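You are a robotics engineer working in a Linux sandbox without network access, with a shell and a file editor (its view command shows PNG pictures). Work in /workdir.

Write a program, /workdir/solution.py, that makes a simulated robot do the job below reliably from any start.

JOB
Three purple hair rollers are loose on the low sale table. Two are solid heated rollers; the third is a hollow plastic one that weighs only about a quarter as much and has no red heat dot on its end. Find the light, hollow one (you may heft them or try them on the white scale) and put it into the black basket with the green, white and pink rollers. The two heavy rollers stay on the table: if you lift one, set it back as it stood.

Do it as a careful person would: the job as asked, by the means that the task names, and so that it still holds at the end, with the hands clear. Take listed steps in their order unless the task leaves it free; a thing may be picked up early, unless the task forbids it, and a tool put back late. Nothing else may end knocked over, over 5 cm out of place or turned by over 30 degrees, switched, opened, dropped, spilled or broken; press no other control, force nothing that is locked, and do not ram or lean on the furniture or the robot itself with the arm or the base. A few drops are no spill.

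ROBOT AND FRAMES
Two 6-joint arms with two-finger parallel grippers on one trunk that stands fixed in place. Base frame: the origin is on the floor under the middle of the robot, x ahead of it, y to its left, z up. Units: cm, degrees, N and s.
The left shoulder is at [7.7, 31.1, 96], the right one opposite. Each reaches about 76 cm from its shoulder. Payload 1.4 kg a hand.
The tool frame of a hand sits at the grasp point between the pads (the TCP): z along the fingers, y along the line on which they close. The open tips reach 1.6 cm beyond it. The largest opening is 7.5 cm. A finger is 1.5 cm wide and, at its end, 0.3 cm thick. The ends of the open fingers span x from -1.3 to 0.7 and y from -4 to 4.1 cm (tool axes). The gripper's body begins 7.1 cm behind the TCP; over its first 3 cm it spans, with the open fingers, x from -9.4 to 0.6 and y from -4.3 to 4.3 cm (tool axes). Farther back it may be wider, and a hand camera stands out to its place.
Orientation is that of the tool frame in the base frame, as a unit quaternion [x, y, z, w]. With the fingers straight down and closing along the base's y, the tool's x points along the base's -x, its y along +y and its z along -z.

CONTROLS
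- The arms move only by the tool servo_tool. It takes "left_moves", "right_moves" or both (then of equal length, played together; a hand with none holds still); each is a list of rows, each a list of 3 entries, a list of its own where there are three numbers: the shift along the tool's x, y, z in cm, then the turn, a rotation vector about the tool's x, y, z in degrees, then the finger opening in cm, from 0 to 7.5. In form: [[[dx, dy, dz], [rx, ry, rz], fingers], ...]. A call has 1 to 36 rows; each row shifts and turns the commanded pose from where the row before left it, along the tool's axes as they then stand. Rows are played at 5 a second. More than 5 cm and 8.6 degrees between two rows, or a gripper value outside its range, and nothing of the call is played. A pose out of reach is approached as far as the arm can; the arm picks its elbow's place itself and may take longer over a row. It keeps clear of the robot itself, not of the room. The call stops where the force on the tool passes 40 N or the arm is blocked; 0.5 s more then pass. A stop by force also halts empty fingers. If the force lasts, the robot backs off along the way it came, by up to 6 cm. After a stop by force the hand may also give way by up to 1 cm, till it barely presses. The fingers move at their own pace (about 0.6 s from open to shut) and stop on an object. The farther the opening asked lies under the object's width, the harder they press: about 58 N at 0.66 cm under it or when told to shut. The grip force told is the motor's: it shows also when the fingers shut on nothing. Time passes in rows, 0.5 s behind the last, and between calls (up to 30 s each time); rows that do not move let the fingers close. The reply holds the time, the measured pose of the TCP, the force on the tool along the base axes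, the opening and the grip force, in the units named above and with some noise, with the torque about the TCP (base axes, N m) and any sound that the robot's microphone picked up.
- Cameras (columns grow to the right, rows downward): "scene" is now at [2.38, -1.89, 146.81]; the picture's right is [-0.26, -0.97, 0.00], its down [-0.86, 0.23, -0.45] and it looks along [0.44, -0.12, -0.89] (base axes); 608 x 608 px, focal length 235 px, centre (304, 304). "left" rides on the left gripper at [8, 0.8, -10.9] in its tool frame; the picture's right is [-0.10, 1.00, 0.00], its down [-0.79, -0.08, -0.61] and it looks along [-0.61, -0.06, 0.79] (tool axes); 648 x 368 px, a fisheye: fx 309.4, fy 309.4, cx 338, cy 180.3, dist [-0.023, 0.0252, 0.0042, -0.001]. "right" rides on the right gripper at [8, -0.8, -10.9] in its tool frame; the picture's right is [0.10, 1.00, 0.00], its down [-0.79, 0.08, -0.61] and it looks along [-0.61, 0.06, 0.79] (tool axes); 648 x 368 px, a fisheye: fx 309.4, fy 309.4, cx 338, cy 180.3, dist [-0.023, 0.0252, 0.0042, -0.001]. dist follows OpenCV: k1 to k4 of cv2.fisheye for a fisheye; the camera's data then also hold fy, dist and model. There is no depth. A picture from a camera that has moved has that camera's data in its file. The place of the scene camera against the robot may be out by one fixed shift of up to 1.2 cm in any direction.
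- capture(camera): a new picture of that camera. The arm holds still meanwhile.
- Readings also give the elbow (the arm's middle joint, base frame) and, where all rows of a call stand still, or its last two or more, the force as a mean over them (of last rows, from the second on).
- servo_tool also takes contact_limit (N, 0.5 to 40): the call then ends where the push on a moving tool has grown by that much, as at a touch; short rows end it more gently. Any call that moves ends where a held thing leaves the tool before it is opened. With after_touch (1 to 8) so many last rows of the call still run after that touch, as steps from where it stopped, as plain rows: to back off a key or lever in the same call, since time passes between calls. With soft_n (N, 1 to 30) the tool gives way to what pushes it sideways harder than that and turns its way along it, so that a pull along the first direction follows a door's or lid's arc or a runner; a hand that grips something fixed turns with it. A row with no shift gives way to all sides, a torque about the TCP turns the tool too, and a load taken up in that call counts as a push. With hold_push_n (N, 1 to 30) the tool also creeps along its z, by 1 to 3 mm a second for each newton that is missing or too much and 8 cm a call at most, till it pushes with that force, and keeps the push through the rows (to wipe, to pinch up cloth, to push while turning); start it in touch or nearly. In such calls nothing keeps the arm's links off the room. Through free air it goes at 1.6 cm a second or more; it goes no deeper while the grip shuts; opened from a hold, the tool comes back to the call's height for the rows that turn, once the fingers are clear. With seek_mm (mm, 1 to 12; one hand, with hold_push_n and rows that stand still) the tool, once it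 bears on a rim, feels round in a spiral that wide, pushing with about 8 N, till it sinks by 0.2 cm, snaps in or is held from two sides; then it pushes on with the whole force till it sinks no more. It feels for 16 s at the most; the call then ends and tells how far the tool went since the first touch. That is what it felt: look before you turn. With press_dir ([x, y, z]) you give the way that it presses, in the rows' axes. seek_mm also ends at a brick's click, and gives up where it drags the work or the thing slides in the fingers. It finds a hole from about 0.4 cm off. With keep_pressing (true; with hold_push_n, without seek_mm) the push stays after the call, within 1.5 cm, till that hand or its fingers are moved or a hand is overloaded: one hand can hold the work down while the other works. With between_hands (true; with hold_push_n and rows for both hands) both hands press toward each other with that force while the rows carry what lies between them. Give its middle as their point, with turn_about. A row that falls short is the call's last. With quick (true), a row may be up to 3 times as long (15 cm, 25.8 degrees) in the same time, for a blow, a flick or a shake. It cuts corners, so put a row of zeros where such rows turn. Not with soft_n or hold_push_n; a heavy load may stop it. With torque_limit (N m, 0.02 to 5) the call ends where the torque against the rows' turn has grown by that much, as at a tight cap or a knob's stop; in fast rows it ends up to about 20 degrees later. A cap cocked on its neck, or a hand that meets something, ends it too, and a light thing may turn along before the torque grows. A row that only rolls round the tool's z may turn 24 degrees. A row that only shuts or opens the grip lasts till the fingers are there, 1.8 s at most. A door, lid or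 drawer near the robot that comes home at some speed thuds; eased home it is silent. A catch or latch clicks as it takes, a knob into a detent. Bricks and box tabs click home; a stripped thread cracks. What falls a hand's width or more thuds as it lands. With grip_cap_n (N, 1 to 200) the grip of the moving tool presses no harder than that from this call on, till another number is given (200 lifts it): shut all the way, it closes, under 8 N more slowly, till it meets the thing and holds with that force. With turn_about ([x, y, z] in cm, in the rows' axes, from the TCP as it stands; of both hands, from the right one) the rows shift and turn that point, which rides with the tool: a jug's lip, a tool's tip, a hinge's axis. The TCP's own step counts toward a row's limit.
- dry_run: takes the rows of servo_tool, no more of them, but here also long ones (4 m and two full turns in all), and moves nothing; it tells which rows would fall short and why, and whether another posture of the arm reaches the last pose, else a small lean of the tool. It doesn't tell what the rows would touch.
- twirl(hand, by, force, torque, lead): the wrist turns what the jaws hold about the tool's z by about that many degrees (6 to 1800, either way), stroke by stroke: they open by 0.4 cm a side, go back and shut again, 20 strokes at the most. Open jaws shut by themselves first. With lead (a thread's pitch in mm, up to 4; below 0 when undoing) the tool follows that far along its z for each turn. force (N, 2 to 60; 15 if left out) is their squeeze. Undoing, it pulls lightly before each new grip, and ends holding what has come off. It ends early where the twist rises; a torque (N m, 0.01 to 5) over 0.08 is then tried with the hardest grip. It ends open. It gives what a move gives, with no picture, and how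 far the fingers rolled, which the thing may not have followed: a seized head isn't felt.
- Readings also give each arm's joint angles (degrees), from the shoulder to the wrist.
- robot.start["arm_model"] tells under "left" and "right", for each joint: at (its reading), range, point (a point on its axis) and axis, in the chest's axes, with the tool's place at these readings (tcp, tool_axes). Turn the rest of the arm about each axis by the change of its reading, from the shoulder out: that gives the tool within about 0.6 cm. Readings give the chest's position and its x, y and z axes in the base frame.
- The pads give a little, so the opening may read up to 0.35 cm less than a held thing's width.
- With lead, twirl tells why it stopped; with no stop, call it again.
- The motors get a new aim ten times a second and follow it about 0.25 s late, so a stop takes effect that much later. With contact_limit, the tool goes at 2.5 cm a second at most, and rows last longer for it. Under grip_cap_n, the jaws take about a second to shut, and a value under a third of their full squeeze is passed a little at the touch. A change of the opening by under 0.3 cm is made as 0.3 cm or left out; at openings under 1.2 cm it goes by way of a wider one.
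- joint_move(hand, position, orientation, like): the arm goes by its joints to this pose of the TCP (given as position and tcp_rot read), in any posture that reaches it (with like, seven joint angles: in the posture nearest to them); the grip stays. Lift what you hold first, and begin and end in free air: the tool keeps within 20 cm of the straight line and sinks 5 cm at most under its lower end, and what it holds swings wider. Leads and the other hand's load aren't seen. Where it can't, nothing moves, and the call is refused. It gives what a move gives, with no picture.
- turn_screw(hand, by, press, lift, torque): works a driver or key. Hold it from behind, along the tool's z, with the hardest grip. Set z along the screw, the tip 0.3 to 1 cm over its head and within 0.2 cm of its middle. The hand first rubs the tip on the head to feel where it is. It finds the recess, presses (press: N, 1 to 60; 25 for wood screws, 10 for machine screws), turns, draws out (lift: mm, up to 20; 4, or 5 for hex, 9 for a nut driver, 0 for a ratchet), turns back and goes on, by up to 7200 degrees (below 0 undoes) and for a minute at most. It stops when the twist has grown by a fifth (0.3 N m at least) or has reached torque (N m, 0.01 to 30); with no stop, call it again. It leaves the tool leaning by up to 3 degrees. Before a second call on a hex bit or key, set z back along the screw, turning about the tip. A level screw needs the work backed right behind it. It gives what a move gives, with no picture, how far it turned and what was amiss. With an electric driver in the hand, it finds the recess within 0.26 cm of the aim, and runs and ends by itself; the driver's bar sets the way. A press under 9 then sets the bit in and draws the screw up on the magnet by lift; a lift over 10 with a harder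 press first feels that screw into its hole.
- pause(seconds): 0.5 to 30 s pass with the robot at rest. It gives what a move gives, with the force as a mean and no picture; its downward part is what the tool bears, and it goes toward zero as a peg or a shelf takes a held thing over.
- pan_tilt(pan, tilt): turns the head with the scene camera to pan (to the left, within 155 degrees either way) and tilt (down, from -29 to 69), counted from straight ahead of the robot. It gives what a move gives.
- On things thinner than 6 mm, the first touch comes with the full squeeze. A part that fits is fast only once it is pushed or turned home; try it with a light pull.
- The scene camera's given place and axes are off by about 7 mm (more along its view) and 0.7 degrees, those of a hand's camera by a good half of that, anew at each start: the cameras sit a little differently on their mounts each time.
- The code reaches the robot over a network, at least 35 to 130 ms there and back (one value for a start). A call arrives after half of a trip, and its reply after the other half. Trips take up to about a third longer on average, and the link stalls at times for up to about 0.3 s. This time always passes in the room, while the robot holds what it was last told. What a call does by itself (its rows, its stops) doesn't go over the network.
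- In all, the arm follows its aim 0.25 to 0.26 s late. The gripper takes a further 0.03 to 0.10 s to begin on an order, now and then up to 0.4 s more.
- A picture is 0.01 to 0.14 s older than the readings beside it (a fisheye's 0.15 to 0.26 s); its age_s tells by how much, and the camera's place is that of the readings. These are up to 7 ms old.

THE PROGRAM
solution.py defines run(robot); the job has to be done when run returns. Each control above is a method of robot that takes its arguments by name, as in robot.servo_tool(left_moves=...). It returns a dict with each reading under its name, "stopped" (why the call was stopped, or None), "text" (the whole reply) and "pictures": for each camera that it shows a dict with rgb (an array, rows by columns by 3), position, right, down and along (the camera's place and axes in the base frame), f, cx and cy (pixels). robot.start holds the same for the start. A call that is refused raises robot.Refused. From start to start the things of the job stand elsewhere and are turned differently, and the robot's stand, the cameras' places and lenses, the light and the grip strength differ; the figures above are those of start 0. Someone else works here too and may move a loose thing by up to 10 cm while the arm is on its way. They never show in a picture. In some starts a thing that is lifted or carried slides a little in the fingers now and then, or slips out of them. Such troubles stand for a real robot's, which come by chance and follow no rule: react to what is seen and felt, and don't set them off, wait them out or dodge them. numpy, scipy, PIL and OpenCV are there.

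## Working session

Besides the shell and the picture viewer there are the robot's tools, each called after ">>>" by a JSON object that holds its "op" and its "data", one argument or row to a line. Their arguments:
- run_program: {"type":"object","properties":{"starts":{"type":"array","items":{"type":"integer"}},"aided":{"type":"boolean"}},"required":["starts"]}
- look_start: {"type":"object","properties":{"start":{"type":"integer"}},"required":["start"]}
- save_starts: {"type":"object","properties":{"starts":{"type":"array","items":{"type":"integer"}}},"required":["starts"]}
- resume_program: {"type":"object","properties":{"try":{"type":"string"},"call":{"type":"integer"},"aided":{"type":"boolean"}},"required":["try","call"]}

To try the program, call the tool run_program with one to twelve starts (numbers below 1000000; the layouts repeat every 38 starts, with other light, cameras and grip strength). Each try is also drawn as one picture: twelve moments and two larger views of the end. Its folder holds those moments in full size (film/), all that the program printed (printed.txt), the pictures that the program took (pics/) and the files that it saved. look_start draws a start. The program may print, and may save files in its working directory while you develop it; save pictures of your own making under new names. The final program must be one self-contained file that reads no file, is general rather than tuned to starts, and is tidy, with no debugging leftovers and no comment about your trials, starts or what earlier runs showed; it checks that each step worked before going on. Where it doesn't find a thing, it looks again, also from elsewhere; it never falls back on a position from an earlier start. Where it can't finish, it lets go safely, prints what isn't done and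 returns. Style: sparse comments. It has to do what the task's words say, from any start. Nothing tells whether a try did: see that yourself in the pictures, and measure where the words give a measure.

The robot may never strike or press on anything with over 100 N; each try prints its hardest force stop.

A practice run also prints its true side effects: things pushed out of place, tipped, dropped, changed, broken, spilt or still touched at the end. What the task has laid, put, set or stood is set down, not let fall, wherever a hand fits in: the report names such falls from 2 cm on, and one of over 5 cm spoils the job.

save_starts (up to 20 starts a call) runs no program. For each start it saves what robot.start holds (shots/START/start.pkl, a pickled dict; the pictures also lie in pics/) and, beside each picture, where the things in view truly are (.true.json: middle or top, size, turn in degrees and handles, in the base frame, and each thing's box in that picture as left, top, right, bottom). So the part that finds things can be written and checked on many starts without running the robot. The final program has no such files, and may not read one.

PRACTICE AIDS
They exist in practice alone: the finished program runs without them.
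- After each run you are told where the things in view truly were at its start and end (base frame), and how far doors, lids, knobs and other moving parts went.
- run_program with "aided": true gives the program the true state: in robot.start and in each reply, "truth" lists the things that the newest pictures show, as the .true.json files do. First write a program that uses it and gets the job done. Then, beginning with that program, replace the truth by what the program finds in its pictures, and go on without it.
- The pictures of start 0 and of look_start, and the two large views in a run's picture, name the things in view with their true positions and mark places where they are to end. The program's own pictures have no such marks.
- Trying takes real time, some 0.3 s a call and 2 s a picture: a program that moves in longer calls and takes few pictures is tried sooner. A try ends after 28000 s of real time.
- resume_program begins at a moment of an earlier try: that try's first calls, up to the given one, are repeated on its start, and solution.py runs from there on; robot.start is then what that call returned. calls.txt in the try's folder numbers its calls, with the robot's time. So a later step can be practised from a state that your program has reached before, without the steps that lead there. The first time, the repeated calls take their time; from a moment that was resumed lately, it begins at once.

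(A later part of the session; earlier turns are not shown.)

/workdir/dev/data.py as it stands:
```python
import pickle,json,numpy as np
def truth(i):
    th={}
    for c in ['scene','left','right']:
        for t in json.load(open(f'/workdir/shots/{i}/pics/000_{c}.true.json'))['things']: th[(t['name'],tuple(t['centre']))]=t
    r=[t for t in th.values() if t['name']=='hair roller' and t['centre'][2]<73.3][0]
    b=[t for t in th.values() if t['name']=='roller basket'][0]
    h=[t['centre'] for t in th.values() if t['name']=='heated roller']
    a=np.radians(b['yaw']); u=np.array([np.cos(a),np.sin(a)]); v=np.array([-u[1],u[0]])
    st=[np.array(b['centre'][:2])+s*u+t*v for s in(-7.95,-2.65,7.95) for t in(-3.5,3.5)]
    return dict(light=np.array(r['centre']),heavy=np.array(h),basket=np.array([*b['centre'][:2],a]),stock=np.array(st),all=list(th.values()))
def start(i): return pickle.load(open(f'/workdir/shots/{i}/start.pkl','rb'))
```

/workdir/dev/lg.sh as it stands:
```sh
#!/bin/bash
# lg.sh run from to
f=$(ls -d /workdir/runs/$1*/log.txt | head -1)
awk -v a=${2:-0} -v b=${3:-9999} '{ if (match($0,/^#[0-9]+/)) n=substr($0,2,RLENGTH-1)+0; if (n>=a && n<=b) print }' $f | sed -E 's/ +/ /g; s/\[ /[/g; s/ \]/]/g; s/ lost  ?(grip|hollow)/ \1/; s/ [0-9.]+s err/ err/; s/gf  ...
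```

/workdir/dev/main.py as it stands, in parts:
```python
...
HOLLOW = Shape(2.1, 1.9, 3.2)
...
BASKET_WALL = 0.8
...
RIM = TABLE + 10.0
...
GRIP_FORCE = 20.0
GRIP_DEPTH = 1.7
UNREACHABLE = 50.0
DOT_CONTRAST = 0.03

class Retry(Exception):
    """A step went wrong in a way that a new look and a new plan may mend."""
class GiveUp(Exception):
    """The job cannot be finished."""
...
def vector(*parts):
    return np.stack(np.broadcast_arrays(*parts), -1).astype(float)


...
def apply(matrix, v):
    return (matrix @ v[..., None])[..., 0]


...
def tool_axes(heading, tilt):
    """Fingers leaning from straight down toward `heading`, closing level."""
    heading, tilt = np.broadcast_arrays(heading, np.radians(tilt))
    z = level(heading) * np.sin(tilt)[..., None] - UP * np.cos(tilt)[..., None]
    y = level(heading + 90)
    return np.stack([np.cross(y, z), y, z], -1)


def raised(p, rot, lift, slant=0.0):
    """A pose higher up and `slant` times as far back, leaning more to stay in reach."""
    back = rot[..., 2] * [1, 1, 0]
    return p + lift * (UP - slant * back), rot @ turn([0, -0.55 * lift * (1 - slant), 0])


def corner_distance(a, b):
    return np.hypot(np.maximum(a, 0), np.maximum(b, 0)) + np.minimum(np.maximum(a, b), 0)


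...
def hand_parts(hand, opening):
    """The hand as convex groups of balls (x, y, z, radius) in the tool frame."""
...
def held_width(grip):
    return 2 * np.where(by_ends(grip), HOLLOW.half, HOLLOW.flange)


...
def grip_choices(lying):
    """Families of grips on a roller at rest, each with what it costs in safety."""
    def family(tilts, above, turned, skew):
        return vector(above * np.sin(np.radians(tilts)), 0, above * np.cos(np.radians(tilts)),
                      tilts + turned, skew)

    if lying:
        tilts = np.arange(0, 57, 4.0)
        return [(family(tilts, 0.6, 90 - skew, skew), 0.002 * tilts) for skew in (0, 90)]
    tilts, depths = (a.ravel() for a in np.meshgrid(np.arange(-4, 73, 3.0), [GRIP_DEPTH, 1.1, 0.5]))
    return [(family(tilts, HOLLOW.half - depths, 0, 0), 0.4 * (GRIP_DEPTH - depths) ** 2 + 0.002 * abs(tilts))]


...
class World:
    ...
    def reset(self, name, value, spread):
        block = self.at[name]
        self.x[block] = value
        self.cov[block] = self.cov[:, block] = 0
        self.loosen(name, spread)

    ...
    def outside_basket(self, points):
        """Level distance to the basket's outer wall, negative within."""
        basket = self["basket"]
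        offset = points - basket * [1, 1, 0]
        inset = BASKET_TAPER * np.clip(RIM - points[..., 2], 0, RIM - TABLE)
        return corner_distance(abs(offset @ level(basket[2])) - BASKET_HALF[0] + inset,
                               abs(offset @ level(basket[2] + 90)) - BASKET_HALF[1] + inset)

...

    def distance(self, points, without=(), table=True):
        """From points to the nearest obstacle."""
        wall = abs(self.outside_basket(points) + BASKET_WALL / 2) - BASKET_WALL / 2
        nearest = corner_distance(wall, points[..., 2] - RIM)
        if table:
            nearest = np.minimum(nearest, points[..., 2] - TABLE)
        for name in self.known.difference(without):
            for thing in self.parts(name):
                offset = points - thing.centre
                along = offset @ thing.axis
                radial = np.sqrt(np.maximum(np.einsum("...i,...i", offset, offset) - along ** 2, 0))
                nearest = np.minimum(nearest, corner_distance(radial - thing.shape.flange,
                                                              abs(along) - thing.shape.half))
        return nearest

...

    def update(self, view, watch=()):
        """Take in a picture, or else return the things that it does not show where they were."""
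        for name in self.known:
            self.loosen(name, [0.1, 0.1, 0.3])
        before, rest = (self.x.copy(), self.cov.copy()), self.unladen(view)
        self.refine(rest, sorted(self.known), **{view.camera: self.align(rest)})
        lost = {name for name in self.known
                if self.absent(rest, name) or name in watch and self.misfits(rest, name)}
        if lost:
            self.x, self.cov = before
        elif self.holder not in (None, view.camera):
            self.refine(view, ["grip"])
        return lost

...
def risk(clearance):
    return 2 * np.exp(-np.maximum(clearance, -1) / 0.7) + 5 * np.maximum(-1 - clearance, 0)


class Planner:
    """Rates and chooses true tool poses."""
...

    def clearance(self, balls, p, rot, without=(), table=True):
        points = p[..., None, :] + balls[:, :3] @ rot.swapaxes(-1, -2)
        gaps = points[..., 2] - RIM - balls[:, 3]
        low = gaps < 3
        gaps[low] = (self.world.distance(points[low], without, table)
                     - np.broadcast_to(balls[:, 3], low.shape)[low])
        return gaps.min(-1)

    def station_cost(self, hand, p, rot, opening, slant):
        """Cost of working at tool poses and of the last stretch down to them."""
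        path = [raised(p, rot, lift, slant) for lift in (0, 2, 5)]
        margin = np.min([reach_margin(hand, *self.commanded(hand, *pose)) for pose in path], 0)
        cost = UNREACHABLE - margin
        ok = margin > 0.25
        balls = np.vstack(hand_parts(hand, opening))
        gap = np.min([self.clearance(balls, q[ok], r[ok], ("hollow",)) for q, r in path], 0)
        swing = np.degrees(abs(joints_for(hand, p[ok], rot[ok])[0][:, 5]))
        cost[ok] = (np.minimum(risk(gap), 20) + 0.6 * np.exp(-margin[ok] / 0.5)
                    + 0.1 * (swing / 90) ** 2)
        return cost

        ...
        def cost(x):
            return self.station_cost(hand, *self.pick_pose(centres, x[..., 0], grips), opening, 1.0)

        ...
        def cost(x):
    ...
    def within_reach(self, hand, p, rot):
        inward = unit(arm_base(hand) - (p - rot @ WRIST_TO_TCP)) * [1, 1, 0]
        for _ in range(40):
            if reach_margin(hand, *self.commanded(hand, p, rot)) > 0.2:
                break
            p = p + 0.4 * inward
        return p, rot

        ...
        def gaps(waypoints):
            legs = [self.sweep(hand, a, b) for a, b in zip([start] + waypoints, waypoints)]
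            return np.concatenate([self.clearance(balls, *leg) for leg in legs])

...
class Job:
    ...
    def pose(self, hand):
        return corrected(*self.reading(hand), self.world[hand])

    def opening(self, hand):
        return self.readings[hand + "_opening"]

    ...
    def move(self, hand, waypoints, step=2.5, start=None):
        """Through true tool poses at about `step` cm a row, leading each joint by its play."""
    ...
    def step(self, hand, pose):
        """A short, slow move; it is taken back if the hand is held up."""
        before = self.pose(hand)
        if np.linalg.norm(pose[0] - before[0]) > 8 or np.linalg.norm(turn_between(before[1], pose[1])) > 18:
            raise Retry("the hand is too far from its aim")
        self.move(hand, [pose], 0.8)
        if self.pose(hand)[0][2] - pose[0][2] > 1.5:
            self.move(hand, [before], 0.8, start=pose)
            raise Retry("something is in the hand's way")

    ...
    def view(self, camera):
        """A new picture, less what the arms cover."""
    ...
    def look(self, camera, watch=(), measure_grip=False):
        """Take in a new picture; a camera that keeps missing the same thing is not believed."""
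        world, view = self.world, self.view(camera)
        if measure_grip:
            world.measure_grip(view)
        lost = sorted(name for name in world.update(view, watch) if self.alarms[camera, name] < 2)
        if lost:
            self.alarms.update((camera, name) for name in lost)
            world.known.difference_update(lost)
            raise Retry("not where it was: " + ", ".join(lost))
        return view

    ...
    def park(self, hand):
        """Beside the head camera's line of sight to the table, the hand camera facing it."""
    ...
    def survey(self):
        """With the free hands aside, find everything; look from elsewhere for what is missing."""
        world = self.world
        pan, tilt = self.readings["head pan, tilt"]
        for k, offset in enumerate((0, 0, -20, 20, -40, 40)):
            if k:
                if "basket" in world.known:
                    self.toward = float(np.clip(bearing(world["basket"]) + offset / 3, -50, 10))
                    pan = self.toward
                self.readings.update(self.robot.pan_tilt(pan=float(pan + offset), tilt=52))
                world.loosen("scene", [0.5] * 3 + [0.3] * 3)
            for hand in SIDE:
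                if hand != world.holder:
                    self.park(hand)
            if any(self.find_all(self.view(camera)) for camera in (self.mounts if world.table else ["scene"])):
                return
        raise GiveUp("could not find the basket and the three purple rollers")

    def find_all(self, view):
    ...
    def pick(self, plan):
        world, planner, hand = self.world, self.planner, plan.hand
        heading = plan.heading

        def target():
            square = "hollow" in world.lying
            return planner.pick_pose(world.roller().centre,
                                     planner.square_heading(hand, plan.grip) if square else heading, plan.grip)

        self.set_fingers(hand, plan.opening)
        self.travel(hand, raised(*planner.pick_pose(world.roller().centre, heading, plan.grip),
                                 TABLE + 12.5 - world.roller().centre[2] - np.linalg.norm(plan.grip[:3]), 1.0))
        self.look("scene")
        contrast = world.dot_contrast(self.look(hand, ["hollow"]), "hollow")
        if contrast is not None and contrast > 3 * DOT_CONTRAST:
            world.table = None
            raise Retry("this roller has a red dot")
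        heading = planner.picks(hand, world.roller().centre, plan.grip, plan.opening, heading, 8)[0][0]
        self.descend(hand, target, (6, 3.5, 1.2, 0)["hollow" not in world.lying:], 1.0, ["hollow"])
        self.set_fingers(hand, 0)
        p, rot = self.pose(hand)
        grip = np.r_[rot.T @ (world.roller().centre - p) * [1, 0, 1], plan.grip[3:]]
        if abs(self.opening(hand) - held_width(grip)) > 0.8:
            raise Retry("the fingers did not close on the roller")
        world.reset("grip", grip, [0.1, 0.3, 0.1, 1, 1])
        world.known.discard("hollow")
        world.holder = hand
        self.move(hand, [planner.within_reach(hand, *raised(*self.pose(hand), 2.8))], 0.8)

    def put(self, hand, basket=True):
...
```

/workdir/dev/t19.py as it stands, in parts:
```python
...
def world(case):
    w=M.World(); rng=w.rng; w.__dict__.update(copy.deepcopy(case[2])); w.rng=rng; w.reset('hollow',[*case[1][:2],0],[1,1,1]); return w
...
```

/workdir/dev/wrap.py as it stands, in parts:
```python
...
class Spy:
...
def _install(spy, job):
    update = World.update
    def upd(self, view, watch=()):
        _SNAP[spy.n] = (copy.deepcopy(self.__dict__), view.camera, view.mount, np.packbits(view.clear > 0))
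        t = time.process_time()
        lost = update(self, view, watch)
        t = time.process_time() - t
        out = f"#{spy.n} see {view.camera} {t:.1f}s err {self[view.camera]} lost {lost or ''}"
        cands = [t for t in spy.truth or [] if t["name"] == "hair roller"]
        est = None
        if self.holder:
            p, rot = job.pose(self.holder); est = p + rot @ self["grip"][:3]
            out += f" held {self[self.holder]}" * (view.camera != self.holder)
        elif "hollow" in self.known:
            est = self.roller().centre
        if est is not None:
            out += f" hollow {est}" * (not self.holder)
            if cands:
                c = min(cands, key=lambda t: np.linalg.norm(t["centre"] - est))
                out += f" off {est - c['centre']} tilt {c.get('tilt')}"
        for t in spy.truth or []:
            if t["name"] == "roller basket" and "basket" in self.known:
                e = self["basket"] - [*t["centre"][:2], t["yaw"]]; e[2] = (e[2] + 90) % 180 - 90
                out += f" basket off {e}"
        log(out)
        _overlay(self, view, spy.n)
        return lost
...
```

```bash
cd /workdir/dev; python - <<'EOF'
s=open('main.py').read()
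def rep(a,b,n=1):
    global s
    assert s.count(a)==n,(a,s.count(a))
    s=s.replace(a,b)
rep('DOT_CONTRAST = 0.03','DOT_CONTRAST = 0.015')
rep('GRIP_DEPTH = 1.7\n','FINGERTIP = np.array([0.0, 0.0, 1.6])\nLEAST_GAP = -0.2\n')
rep('''    def family(tilts, above, turned, skew):
        return vector(above * np.sin(np.radians(tilts)), 0, above * np.cos(np.radians(tilts)),
                      tilts + turned, skew)

    if lying:
        tilts = np.arange(0, 57, 4.0)
        return [(family(tilts, 0.6, 90 - skew, skew), 0.002 * tilts) for skew in (0, 90)]
    tilts, depths = (a.ravel() for a in np.meshgrid(np.arange(-4, 73, 3.0), [GRIP_DEPTH, 1.1, 0.5]))
    return [(family(tilts, HOLLOW.half - depths, 0, 0), 0.4 * (GRIP_DEPTH - depths) ** 2 + 0.002 * abs(tilts))]
''','''    def family(tilts, below, ahead=0, origin=0, turned=0, skew=0):
        tilts, below, ahead = np.broadcast_arrays(tilts, below, ahead)
        centres = origin + apply(tool_axes(0, tilts).swapaxes(-1, -2), vector(ahead, 0, -below))
        return np.c_[centres, vector(tilts + turned, skew)]

    def combinations(*values):
        return (a.ravel() for a in np.meshgrid(*values))

    if lying:
        tilts = np.arange(0, 57, 4.0)
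        return [(family(tilts, 0.6, turned=90 - skew, skew=skew), 0.002 * tilts) for skew in (0, 90)]
    tilts, below = combinations(np.arange(-4, 73, 3.0), [1.5, 2.1, 2.7])
    firm = family(tilts, below), 0.4 * (below - 1.5) ** 2 + 0.002 * abs(tilts)
    tilts, below, ahead = combinations(np.arange(35, 73, 3.0), [1.2, 2.1], [-0.4, 0.2, 0.8])
    by_tips = family(tilts, below, ahead, FINGERTIP), 0.2 * below + 0.9 * np.exp(ahead)
    return [firm, by_tips]
''')
rep('''    def distance(self, points, without=(), table=True):
        """From points to the nearest obstacle."""
        wall = abs(self.outside_basket(points) + BASKET_WALL / 2) - BASKET_WALL / 2
        nearest = corner_distance(wall, points[..., 2] - RIM)
''','''    def distance(self, points, without=(), table=True, solid=False):
        """From points to the nearest obstacle; the basket counts as its walls, or as solid."""
        outside = self.outside_basket(points)
        wall = np.where(solid, outside, abs(outside + BASKET_WALL / 2) - BASKET_WALL / 2)
        nearest = corner_distance(wall, points[..., 2] - RIM)
''')
rep('''        gaps[low] = (self.world.distance(points[low], without, table)
                     - np.broadcast_to(balls[:, 3], low.shape)[low])
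''','''        beside = np.broadcast_to(self.world.outside_basket(p)[..., None] > 0, low.shape)
        gaps[low] = (self.world.distance(points[low], without, solid=beside[low])
                     - np.broadcast_to(balls[:, 3], low.shape)[low])
''')
rep('def clearance(self, balls, p, rot, without=(), table=True):','def clearance(self, balls, p, rot, without=()):')
rep('''        """Cost of working at tool poses and of the last stretch down to them."""
        path = [raised(p, rot, lift, slant) for lift in (0, 2, 5)]
''','''        """Cost of working at tool poses, of the last stretch down to them and of the way up."""
        path = [(p, rot)] + [raised(p, rot, lift, way) for lift in (2, 5) for way in {slant, 0}]
''')
rep('''        cost[ok] = (np.minimum(risk(gap), 20) + 0.6 * np.exp(-margin[ok] / 0.5)
                    + 0.1 * (swing / 90) ** 2)
''','''        cost[ok] = (np.minimum(risk(gap), 15) + 0.6 * UNREACHABLE * (gap < LEAST_GAP)
                    + 0.6 * np.exp(-margin[ok] / 0.5) + 0.1 * (swing / 90) ** 2)
''')
# lost handling
rep('''    def update(self, view, watch=()):''','''    def update(self, view, watch=(), excused=()):''')
rep('''        lost = {name for name in self.known
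                if''','''        lost = {name for name in self.known.difference(excused)
                if''')
rep('''        lost = sorted(name for name in world.update(view, watch) if self.alarms[camera, name] < 2)
''','''        excused = [name for name in world.known if self.alarms[camera, name] >= 2]
        lost = sorted(world.update(view, watch, excused))
''')
rep('''        """With the free hands aside, find everything; look from elsewhere for what is missing."""''',
'''        """With the hands aside, find everything; look from elsewhere for what is missing."""''')
rep('''                if hand != world.holder:
                    self.park(hand)
            if any(self.find_all(self.view(camera)) for camera in (self.mounts if world.table else ["scene"])):
                return
        raise GiveUp("could not find the basket and the three purple rollers")
''','''                if hand != world.holder or k:
                    self.park(hand)
            if any(self.find_all(self.view(camera)) for camera in (self.mounts if world.table else ["scene"])):
                return
        if not (world.table and "basket" in world.known and (world.holder or "hollow" in world.known)):
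            raise GiveUp("could not find the basket and the hollow roller")
''')
rep('''        """A short, slow move; it is taken back if the hand is held up."""''','''        """A short, slow move; it is taken back if the hand is held up or down."""''')
rep('''        self.move(hand, [pose], 0.8)
        if self.pose(hand)[0][2] - pose[0][2] > 1.5:
''','''        balls = np.vstack(hand_parts(hand, self.opening(hand)))
        if self.planner.clearance(balls, *pose, ("hollow",)) < LEAST_GAP - 0.3:
            raise Retry("there is no room for the hand")
        self.move(hand, [pose], 0.8)
        if (self.pose(hand)[0][2] - pose[0][2]) * np.sign(before[0][2] - pose[0][2]) > 1.5:
''')
rep('''        if abs(self.opening(hand) - held_width(grip)) > 0.8:
            raise Retry("the fingers did not close on the roller")
        world.reset("grip", grip, [0.1, 0.3, 0.1, 1, 1])
        world.known.discard("hollow")
        world.holder = hand
        self.move(hand, [planner.within_reach(hand, *raised(*self.pose(hand), 2.8))], 0.8)
''','''        if not -1.5 < self.opening(hand) - held_width(grip) < 0.6:
            raise Retry("the fingers did not close on the roller")
        self.step(hand, planner.within_reach(hand, *raised(p, rot, 2.8)))
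        world.reset("grip", grip, [0.1, 0.3, 0.1, 1, 1])
        world.known.discard("hollow")
        world.holder = hand
''')
open('main.py','w').write(s)
s=open('wrap.py').read()
rep('def upd(self, view, watch=()):','def upd(self, view, watch=(), excused=()):')
rep('lost = update(self, view, watch)','lost = update(self, view, watch, excused)')
open('wrap.py','w').write(s)
EOF
grep -n "table=False\|GRIP_DEPTH" main.py | cut -c1-150; (python t10.py $(seq 0 2 37) > /tmp/a.txt & python t10.py $(seq 1 2 37) > /tmp/b.txt; wait); sort -n /tmp/a.txt /tmp/b.txt | cut -c1-220
```

```text
513:        blocked = self.distance(rays, (thing.name,), table=False) < np.minimum(0.1 * steps, 0.6)
590:            free = self.distance(values * [1, 1, 0] + (TABLE + 2) * UP, (name,), table=False) > 1
847:            room = np.min([world.distance(p + apply(rot, centre + k * axis), ("hollow",), table=False)
877:        free = world.distance(spots + (TABLE + 2) * UP, ("hollow",), table=False) > 4
0  | l c=1.74 tilt 56/0 d 0.5 op 7.5 13s -> [  3.1  -0.1 -13.4   0.    0. ] 0.87
1  | l c=2.21 tilt 47/0 d 1.7 op 7.5 15s -> [ -5.6 -17.7 -28.9   0.    0. ] 2.00 | r c=1.56 tilt 41/0 d 1.1 op 7.5 20s -> [ 3.3 -1.  20.   0.   1.5] 1.19
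2  | l c=2.59 tilt 62/0 d 1.1 op 7.5 10s -> [  3.2   0.3 -18.4   1.    1.3] 1.96
3  | l c=1.28 tilt 56/0 d 1.7 op 7.5 14s -> [  7.4 -19.8 -36.4   0.    0. ] 1.02 | r c=0.55 tilt 26/0 d 1.7 op 7.5 17s -> [ 2.8 -0.   1.9  0.   0. ] 0.36
4  | l c=2.95 tilt 56/0 d 1.7 op 7.5 12s -> [-16.8  19.  -28.9   0.   -0.8] 2.57 | r c=2.06 tilt 53/0 d 1.1 op 7.5 16s -> [ 3.1 -0.3 10.3  0.   0. ] 1.64
5  | r c=1.34 tilt 53/0 d 1.1 op 7.5 17s -> [ 2.9 -0.   9.4  0.5  0. ] 0.97
6  | l c=2.59 tilt 59/0 d 1.1 op 7.5 11s -> [  6.2  17.2 -30.1   0.   -1. ] 2.13 | r c=1.61 tilt 41/0 d 1.7 op 7.5 16s -> [ 2.8  1.2 29.1  0.   0. ] 1.43
7  | l c=1.57 tilt 59/0 d 1.7 op 7.5 16s -> [  1.7 -19.9 -32.    0.   -1.8] 1.13 | r c=0.55 tilt 23/0 d 1.7 op 7.5 22s -> [2.8 0.  2.1 0.  0. ] 0.32
8  | l c=2.67 tilt 59/0 d 1.7 op 7.5 11s -> [  8.6  16.5 -16.8   0.   -1.8] 2.12 | r c=1.53 tilt 44/0 d 1.1 op 7.5 14s -> [2.2 0.5 9.1 0.  0.1] 1.14
9  | l c=2.71 tilt 59/0 d 0.1 op 5.800000000000001 13s -> [  2.5  -0.3 -65.4   0.   -2.1] 0.80
10  | l c=2.74 tilt 47/0 d 1.1 op 7.5 14s -> [ -9.1 -14.1 -15.7   0.    0. ] 1.91 | r c=1.06 tilt 35/0 d 1.1 op 7.5 17s -> [ 2.6 -1.5 69.1  0.   0. ] 0.58
11  | r c=1.88 tilt 53/0 d 1.1 op 7.5 13s -> [ 2.3 -0.4 44.   0.  -1.8] 1.18
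12  | l c=1.26 tilt 32/0 d 1.1 op 7.5 11s -> [  2.8  -1.4 -74.4   0.    0. ] 0.76
13  | r c=1.56 tilt 44/0 d 1.1 op 5.800000000000001 17s -> [2.7 0.  9.9 0.  0. ] 0.65
14  | l c=1.61 tilt 56/0 d 1.7 op 7.5 12s -> [ 18.4 -12.6 -39.6   0.   -0.7] 1.21 | r c=0.66 tilt 29/0 d 1.7 op 7.5 21s -> [ 2.7  0.1 -1.1  0.   0.7] 0.43
15  | r c=1.12 tilt 29/0 d 1.1 op 5.800000000000001 14s -> [ 2.9  0.  -1.1  0.   0. ] 0.33
16  | l c=1.44 tilt 53/0 d 1.1 op 7.5 12s -> [  3.    0.  -14.9   0.5   0. ] 1.00
17  | l c=3.13 tilt 62/0 d 1.7 op 7.5 8s -> [-16.5  13.5 -31.    0.   -3. ] 2.35 | r c=1.45 tilt 38/0 d 1.1 op 7.5 11s -> [ 3.1  1.5 11.4  0.   0. ] 0.78
18  | l c=2.42 tilt 47/0 d 1.7 op 7.5 8s -> [-24.6  -0.6 -16.9   0.    0. ] 2.14 | r c=1.46 tilt 44/0 d 1.1 op 7.5 14s -> [ 2.4 -0.5 -0.8  0.6  0. ] 1.13
19  | l c=0.99 tilt 41/0 d 1.1 op 7.5 15s -> [  2.4   0.1 -75.6   0.   -1.1] 0.62
20  | l c=1.88 tilt 59/0 d 0.5 op 7.5 16s -> [  2.2   0.4 -66.6   0.    0. ] 1.02
21  | l c=1.98 tilt 44/0 d 1.7 op 7.5 12s -> [ -7.4  20.5 -28.3   0.    0. ] 1.79 | r c=1.27 tilt 35/0 d 1.1 op 7.5 16s -> [ 3.   0.3 23.9  0.   1.7] 0.87
22  | l c=1.78 tilt 47/0 d 1.7 op 7.5 16s -> [-19.4  -3.5 -99.4   0.    0. ] 1.48 | r c=0.80 tilt 17/0 d 1.7 op 7.5 17s -> [  2.3  -0.3 -66.7   0.    0. ] 0.54
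23  | l c=3.93 tilt 62/0 d 0.2 op 7.5 8s -> [-16.   16.7 -34.5   0.   -1.1] 2.53 | r c=2.06 tilt 53/0 d 1.1 op 7.5 11s -> [ 2.9 -0.  18.   0.9  0. ] 1.77
24  | l c=2.08 tilt 56/0 d 1.7 op 5.800000000000001 13s -> [-23.2  -4.8 -26.    0.    0. ] 1.41 | r c=0.67 tilt 26/0 d 1.7 op 7.5 19s -> [ 2.8 -0.  93.   0.   0. ] 0.43
25  | l c=1.35 tilt 35/0 d 1.7 op 7.5 16s -> [  3.4 -15.5 -92.8   0.    0. ] 1.17 | r c=0.61 tilt 14/0 d 1.7 op 7.5 19s -> [ 3.2  0.  -2.9  0.   0. ] 0.41
26  | l c=2.74 tilt 56/0 d 1.7 op 5.800000000000001 14s -> [ 15.   15.4 -28.3   0.   -0.9] 2.15 | r c=1.45 tilt 38/0 d 1.7 op 7.5 15s -> [ 2.8  1.4 54.5  0.  -1.8] 1.13
27  | l c=1.81 tilt 53/0 d 1.7 op 7.5 12s -> [ -9.5  19.8 -26.9   0.    0. ] 1.60 | r c=0.78 tilt 29/0 d 1.7 op 7.5 16s -> [ 3.  0. -3.  0.  0.] 0.48
28  | r c=0.89 tilt 41/0 d 1.1 op 7.5 19s -> [  2.7  -0.  -96.7   0.   -2.4] 0.48
29  | l c=1.30 tilt 44/0 d 1.7 op 7.5 23s -> [-14.4 -20.7  -7.5   0.    0. ] 1.10 | r c=0.51 tilt 20/0 d 1.7 op 7.5 25s -> [ 3.   0.  75.2  0.   0. ] 0.35
30  | l c=1.18 tilt 47/0 d 1.1 op 7.5 17s -> [  2.8  -0.2 -21.2   0.3   0. ] 0.81
31  | l c=1.82 tilt 56/0 d 1.7 op 7.5 8s -> [-11.3  18.8 -24.2   0.   -0.9] 1.48 | r c=0.91 tilt 29/0 d 1.1 op 7.5 13s -> [ 2.7 -1.   1.3  0.   0. ] 0.52
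32  | l c=1.53 tilt 44/0 d 1.7 op 7.5 14s -> [  3.1  -0.9 -51.8   0.3   0. ] 1.33
33  | r c=1.11 tilt 44/0 d 1.1 op 7.5 14s -> [ 2.6  0.1 80.6  0.  -3.2] 0.60
34  | l c=1.21 tilt 29/0 d 1.7 op 7.5 11s -> [ 4.5 19.7 25.   0.   0. ] 1.05 | r c=0.52 tilt 23/0 d 1.7 op 7.5 19s -> [ 2.4  0.  35.   0.   0. ] 0.31
35  | l c=1.73 tilt 59/0 d 1.7 op 7.5 8s -> [ 12.9 -18.8 -22.3   0.   -1.8] 1.26 | r c=0.63 tilt 26/0 d 1.7 op 7.5 9s -> [ 2.8  0.  -2.8  0.   0. ] 0.36
36  | l c=2.44 tilt 56/0 d 1.7 op 7.5 8s -> [-11.  -15.  -18.    0.   -0.8] 2.14 | r c=1.40 tilt 44/0 d 1.1 op 7.5 10s -> [ 2.6 -1.5 73.6  0.2  0. ] 0.92
37  | r c=0.82 tilt 20/0 d 1.1 op 7.5 7s -> [ 3.  -0.  43.7  0.   0. ] 0.44
```

```bash
cd /workdir/dev; cat > exp_tips.py <<'EOF'

_gc = grip_choices
_plans = [0]
_plan0 = Planner.plan
def _plan(self, c):
    _plans[0] += 1
    return _plan0(self, c)
Planner.plan = _plan
_picked = [0]
_put0 = Job.put
def _put(self, *a, **k):
    _picked[0] += 1
    return _put0(self, *a, **k)
Job.put = _put
def grip_choices(lying):
    fams = _gc(lying)
    if lying or _picked[0] or _plans[0] > 3: return fams
    g, c = fams[1]
    ahead = np.einsum("ni,ni->n", g[:, :3] - FINGERTIP, tool_axes(0, g[:, 3])[:, 0, :])
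    keep = (ahead > 0.7) & (g[:, 3] > 52)
    return [(g[keep], c[keep] - 2)]
EOF
cat main.py wrap.py exp_tips.py > ../solution.py
```

```text
(no output)
```

>>> {"op": "run_program", "data": {
  "starts": [20,22,24,25],
  "aided": true
}}

```text
start 20: the program ran to its end; ended at 164 s after 88 calls; force stops 0; side effects: none; picture: runs/012_start20/film.png
truly, at the start (base frame, cm): hair roller middle [57.5, 7.9, 73.2], turned -63.0 degrees; roller basket middle [59.4, -8.5, 75.0], turned -3.0 degrees; heated roller middle [49.8, 12.7, 73.0], turned -141.0 degrees; heated roller middle [79.8, 17.6, 73.0], turned -31.0 degrees; hair roller middle [51.6, -4.5, 73.5], turned -3.0 degrees; hair roller middle [51.2, -11.5, 73.5], turned -3.0 degrees; hair roller middle [56.9, -4.8, 73.5], turned -3.0 degrees; hair roller middle [56.5, -11.8, 73.5], turned -3.0 degrees
truly, at the end (base frame, cm): hair roller middle [62.5, -9.0, 73.5], turned -121.0 degrees; roller basket middle [59.4, -8.5, 75.0], turned -3.0 degrees; heated roller middle [49.8, 12.7, 73.0], turned -141.0 degrees; heated roller middle [79.8, 17.6, 73.0], turned -31.0 degrees; hair net box middle [27.7, 67.1, 88.5], turned 1.0 degrees; hair roller middle [51.2, -11.5, 73.5], turned -3.0 degrees; hair net box middle [28.9, 67.2, 118.0], turned 5.0 degrees; hair clip box middle [16.9, 66.3, 86.7], turned 4.0 degrees; hair roller middle [56.5, -11.8, 73.5], turned -3.0 degrees; hair roller middle [51.6, -4.5, 73.5], turned -3.0 degrees; hair clip box middle [18.0, 66.0, 121.5], turned 6.0 degrees; hair roller middle [56.9, -4.8, 73.5], turned -3.0 degrees
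truly, parts that move: dye scale tare button slides from 0 (shut) to 2 (open) mm: -0 at the start, -0 to -0 on the way, -0 at the end
Trying again: not where it was: hollow
Trying again: the fingers did not close on the roller
Trying again: the fingers did not close on the roller
Done: the hollow roller is in the basket.
calls 88 pictures 49 t 164.2

start 22: the program ran to its end; ended at 162 s after 87 calls; force stops 0; side effects: none; picture: runs/012_start22/film.png
truly, at the start (base frame, cm): hair roller middle [57.9, 13.2, 73.2], turned -72.0 degrees; roller basket middle [54.5, -10.8, 75.0], turned -69.0 degrees; heated roller middle [45.7, 12.6, 73.0], turned -169.0 degrees; heated roller middle [64.0, 17.3, 73.0], turned 170.0 degrees; hair net box middle [21.4, 64.5, 88.5], turned 2.0 degrees; hair clip box middle [10.6, 63.5, 86.7], turned 5.0 degrees; hair roller middle [50.3, -9.6, 73.5], turned -69.0 degrees; hair roller middle [48.3, -4.7, 73.5], turned -69.0 degrees; perm rod box middle [-1.4, 62.4, 85.0], turned 8.0 degrees; hair roller middle [54.2, -19.4, 73.5], turned -69.0 degrees; hair roller middle [56.8, -7.0, 73.5], turned -69.0 degrees; hair roller middle [54.9, -2.1, 73.5], turned -69.0 degrees; hair roller middle [60.7, -16.9, 73.5], turned -69.0 degrees
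truly, at the end (base frame, cm): hair roller middle [54.8, -13.4, 73.5], turned 21.0 degrees; roller basket middle [54.5, -10.9, 75.0], turned -68.0 degrees; heated roller middle [45.7, 12.6, 73.0], turned -169.0 degrees; heated roller middle [64.1, 17.3, 73.0], turned 171.0 degrees; hair roller middle [54.1, -19.5, 73.5], turned -68.0 degrees; hair net box middle [21.4, 64.5, 88.5], turned 2.0 degrees; hair roller middle [50.3, -9.6, 73.5], turned -68.0 degrees; hair net box middle [22.6, 64.6, 118.0], turned 6.0 degrees; hair roller middle [60.7, -16.9, 73.5], turned -68.0 degrees; hair roller middle [48.3, -4.7, 73.5], turned -68.0 degrees; hair clip box middle [10.6, 63.5, 86.7], turned 5.0 degrees
truly, parts that move: dye scale tare button slides from 0 (shut) to 2 (open) mm: -0 at the start, -0 to -0 on the way, -0 at the end
Trying again: not where it was: hollow
Trying again: the fingers did not close on the roller
Trying again: the move was stopped in row 2 (left hand): the held thing left the tool; the commanded pose is now the measured one
Done: the hollow roller is in the basket.
calls 87 pictures 48 t 161.6

start 24: the program ran to its end; ended at 120 s after 55 calls; force stops 0; side effects: roller was dropped, not set down; hair roller was let fall 11 cm into its place; picture: runs/012_start24/film.png
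truly, at the start (base frame, cm): hair roller middle [72.2, 15.2, 73.2], turned 2.0 degrees; roller basket middle [53.5, -13.1, 75.0], turned -87.0 degrees; heated roller middle [56.8, 10.3, 73.0], turned -62.0 degrees; heated roller middle [71.5, 8.4, 73.0], turned -137.0 degrees; hair roller middle [49.9, -10.6, 73.5], turned -87.0 degrees; hair roller middle [49.6, -5.3, 73.5], turned -87.0 degrees; hair roller middle [50.5, -21.1, 73.5], turned -87.0 degrees; hair roller middle [56.9, -10.2, 73.5], turned -87.0 degrees; hair roller middle [56.6, -4.9, 73.5], turned -87.0 degrees; hair roller middle [57.5, -20.8, 73.5], turned -87.0 degrees
truly, at the end (base frame, cm): hair roller middle [78.8, 13.1, 72.1], turned 5.0 degrees; roller basket middle [53.5, -13.1, 75.0], turned -87.0 degrees; heated roller middle [56.8, 10.3, 73.0], turned -62.0 degrees; heated roller middle [71.5, 8.4, 73.0], turned -137.0 degrees; hair roller middle [50.5, -21.1, 73.5], turned -87.0 degrees; hair roller middle [57.5, -20.8, 73.5], turned -87.0 degrees; hair roller middle [49.9, -10.6, 73.5], turned -87.0 degrees; hair roller middle [49.6, -5.3, 73.5], turned -87.0 degrees; hair net box middle [28.7, 66.9, 88.5], turned -2.0 degrees
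Trying again: the fingers did not close on the roller
Trying again: the fingers did not close on the roller
Trying again: the roller slipped out of the fingers
Not done: the hollow roller is out of reach
calls 55 pictures 28 t 117.7

start 25: the program ran to its end; ended at 231 s after 111 calls; force stops 0; side effects: none; picture: runs/012_start25/film.png
truly, at the start (base frame, cm): hair roller middle [62.1, 9.0, 73.2], turned -168.0 degrees; roller basket middle [52.1, -18.2, 75.0], turned 177.0 degrees; heated roller middle [51.7, 4.3, 73.0], turned 28.0 degrees; heated roller middle [71.1, 7.7, 73.0], turned 148.0 degrees; hair roller middle [44.4, -14.3, 73.5], turned 177.0 degrees; hair roller middle [44.0, -21.3, 73.5], turned 177.0 degrees; hair roller middle [54.9, -14.8, 73.5], turned 177.0 degrees; hair roller middle [54.6, -21.8, 73.5], turned 177.0 degrees; hair roller middle [60.2, -15.1, 73.5], turned 177.0 degrees; hair roller middle [59.9, -22.1, 73.5], turned 177.0 degrees
truly, at the end (base frame, cm): hair roller middle [48.5, -2.9, 72.1], turned 175.0 degrees; roller basket middle [52.1, -18.2, 75.0], turned 177.0 degrees; heated roller middle [51.7, 4.3, 73.0], turned 28.0 degrees; heated roller middle [71.8, 7.7, 73.0], turned 153.0 degrees; hair roller middle [44.0, -21.3, 73.5], turned 177.0 degrees; hair roller middle [44.4, -14.3, 73.5], turned 177.0 degrees; hair roller middle [54.6, -21.8, 73.5], turned 177.0 degrees; hair net box middle [24.9, 62.5, 88.5], turned 0.0 degrees; hair net box middle [26.0, 62.6, 118.0], turned 3.0 degrees; hair roller middle [54.9, -14.8, 73.5], turned 177.0 degrees; hair roller middle [59.9, -22.1, 73.5], turned 177.0 degrees; hair clip box middle [14.0, 62.0, 86.7], turned 3.0 degrees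; hair roller middle [60.2, -15.1, 73.5], turned 177.0 degrees; hair clip box middle [15.1, 61.7, 121.5], turned 5.0 degrees
truly, parts that move: dye scale tare button slides from 0 (shut) to 2 (open) mm: -0 at the start, -0 to -0 on the way, -0 at the end
Trying again: the fingers did not close on the roller
Trying again: the fingers did not close on the roller
Trying again: the fingers did not close on the roller
Trying again: this roller has a red dot
Not done: could not find the basket and the hollow roller
calls 111 pictures 54 t 230.7
```

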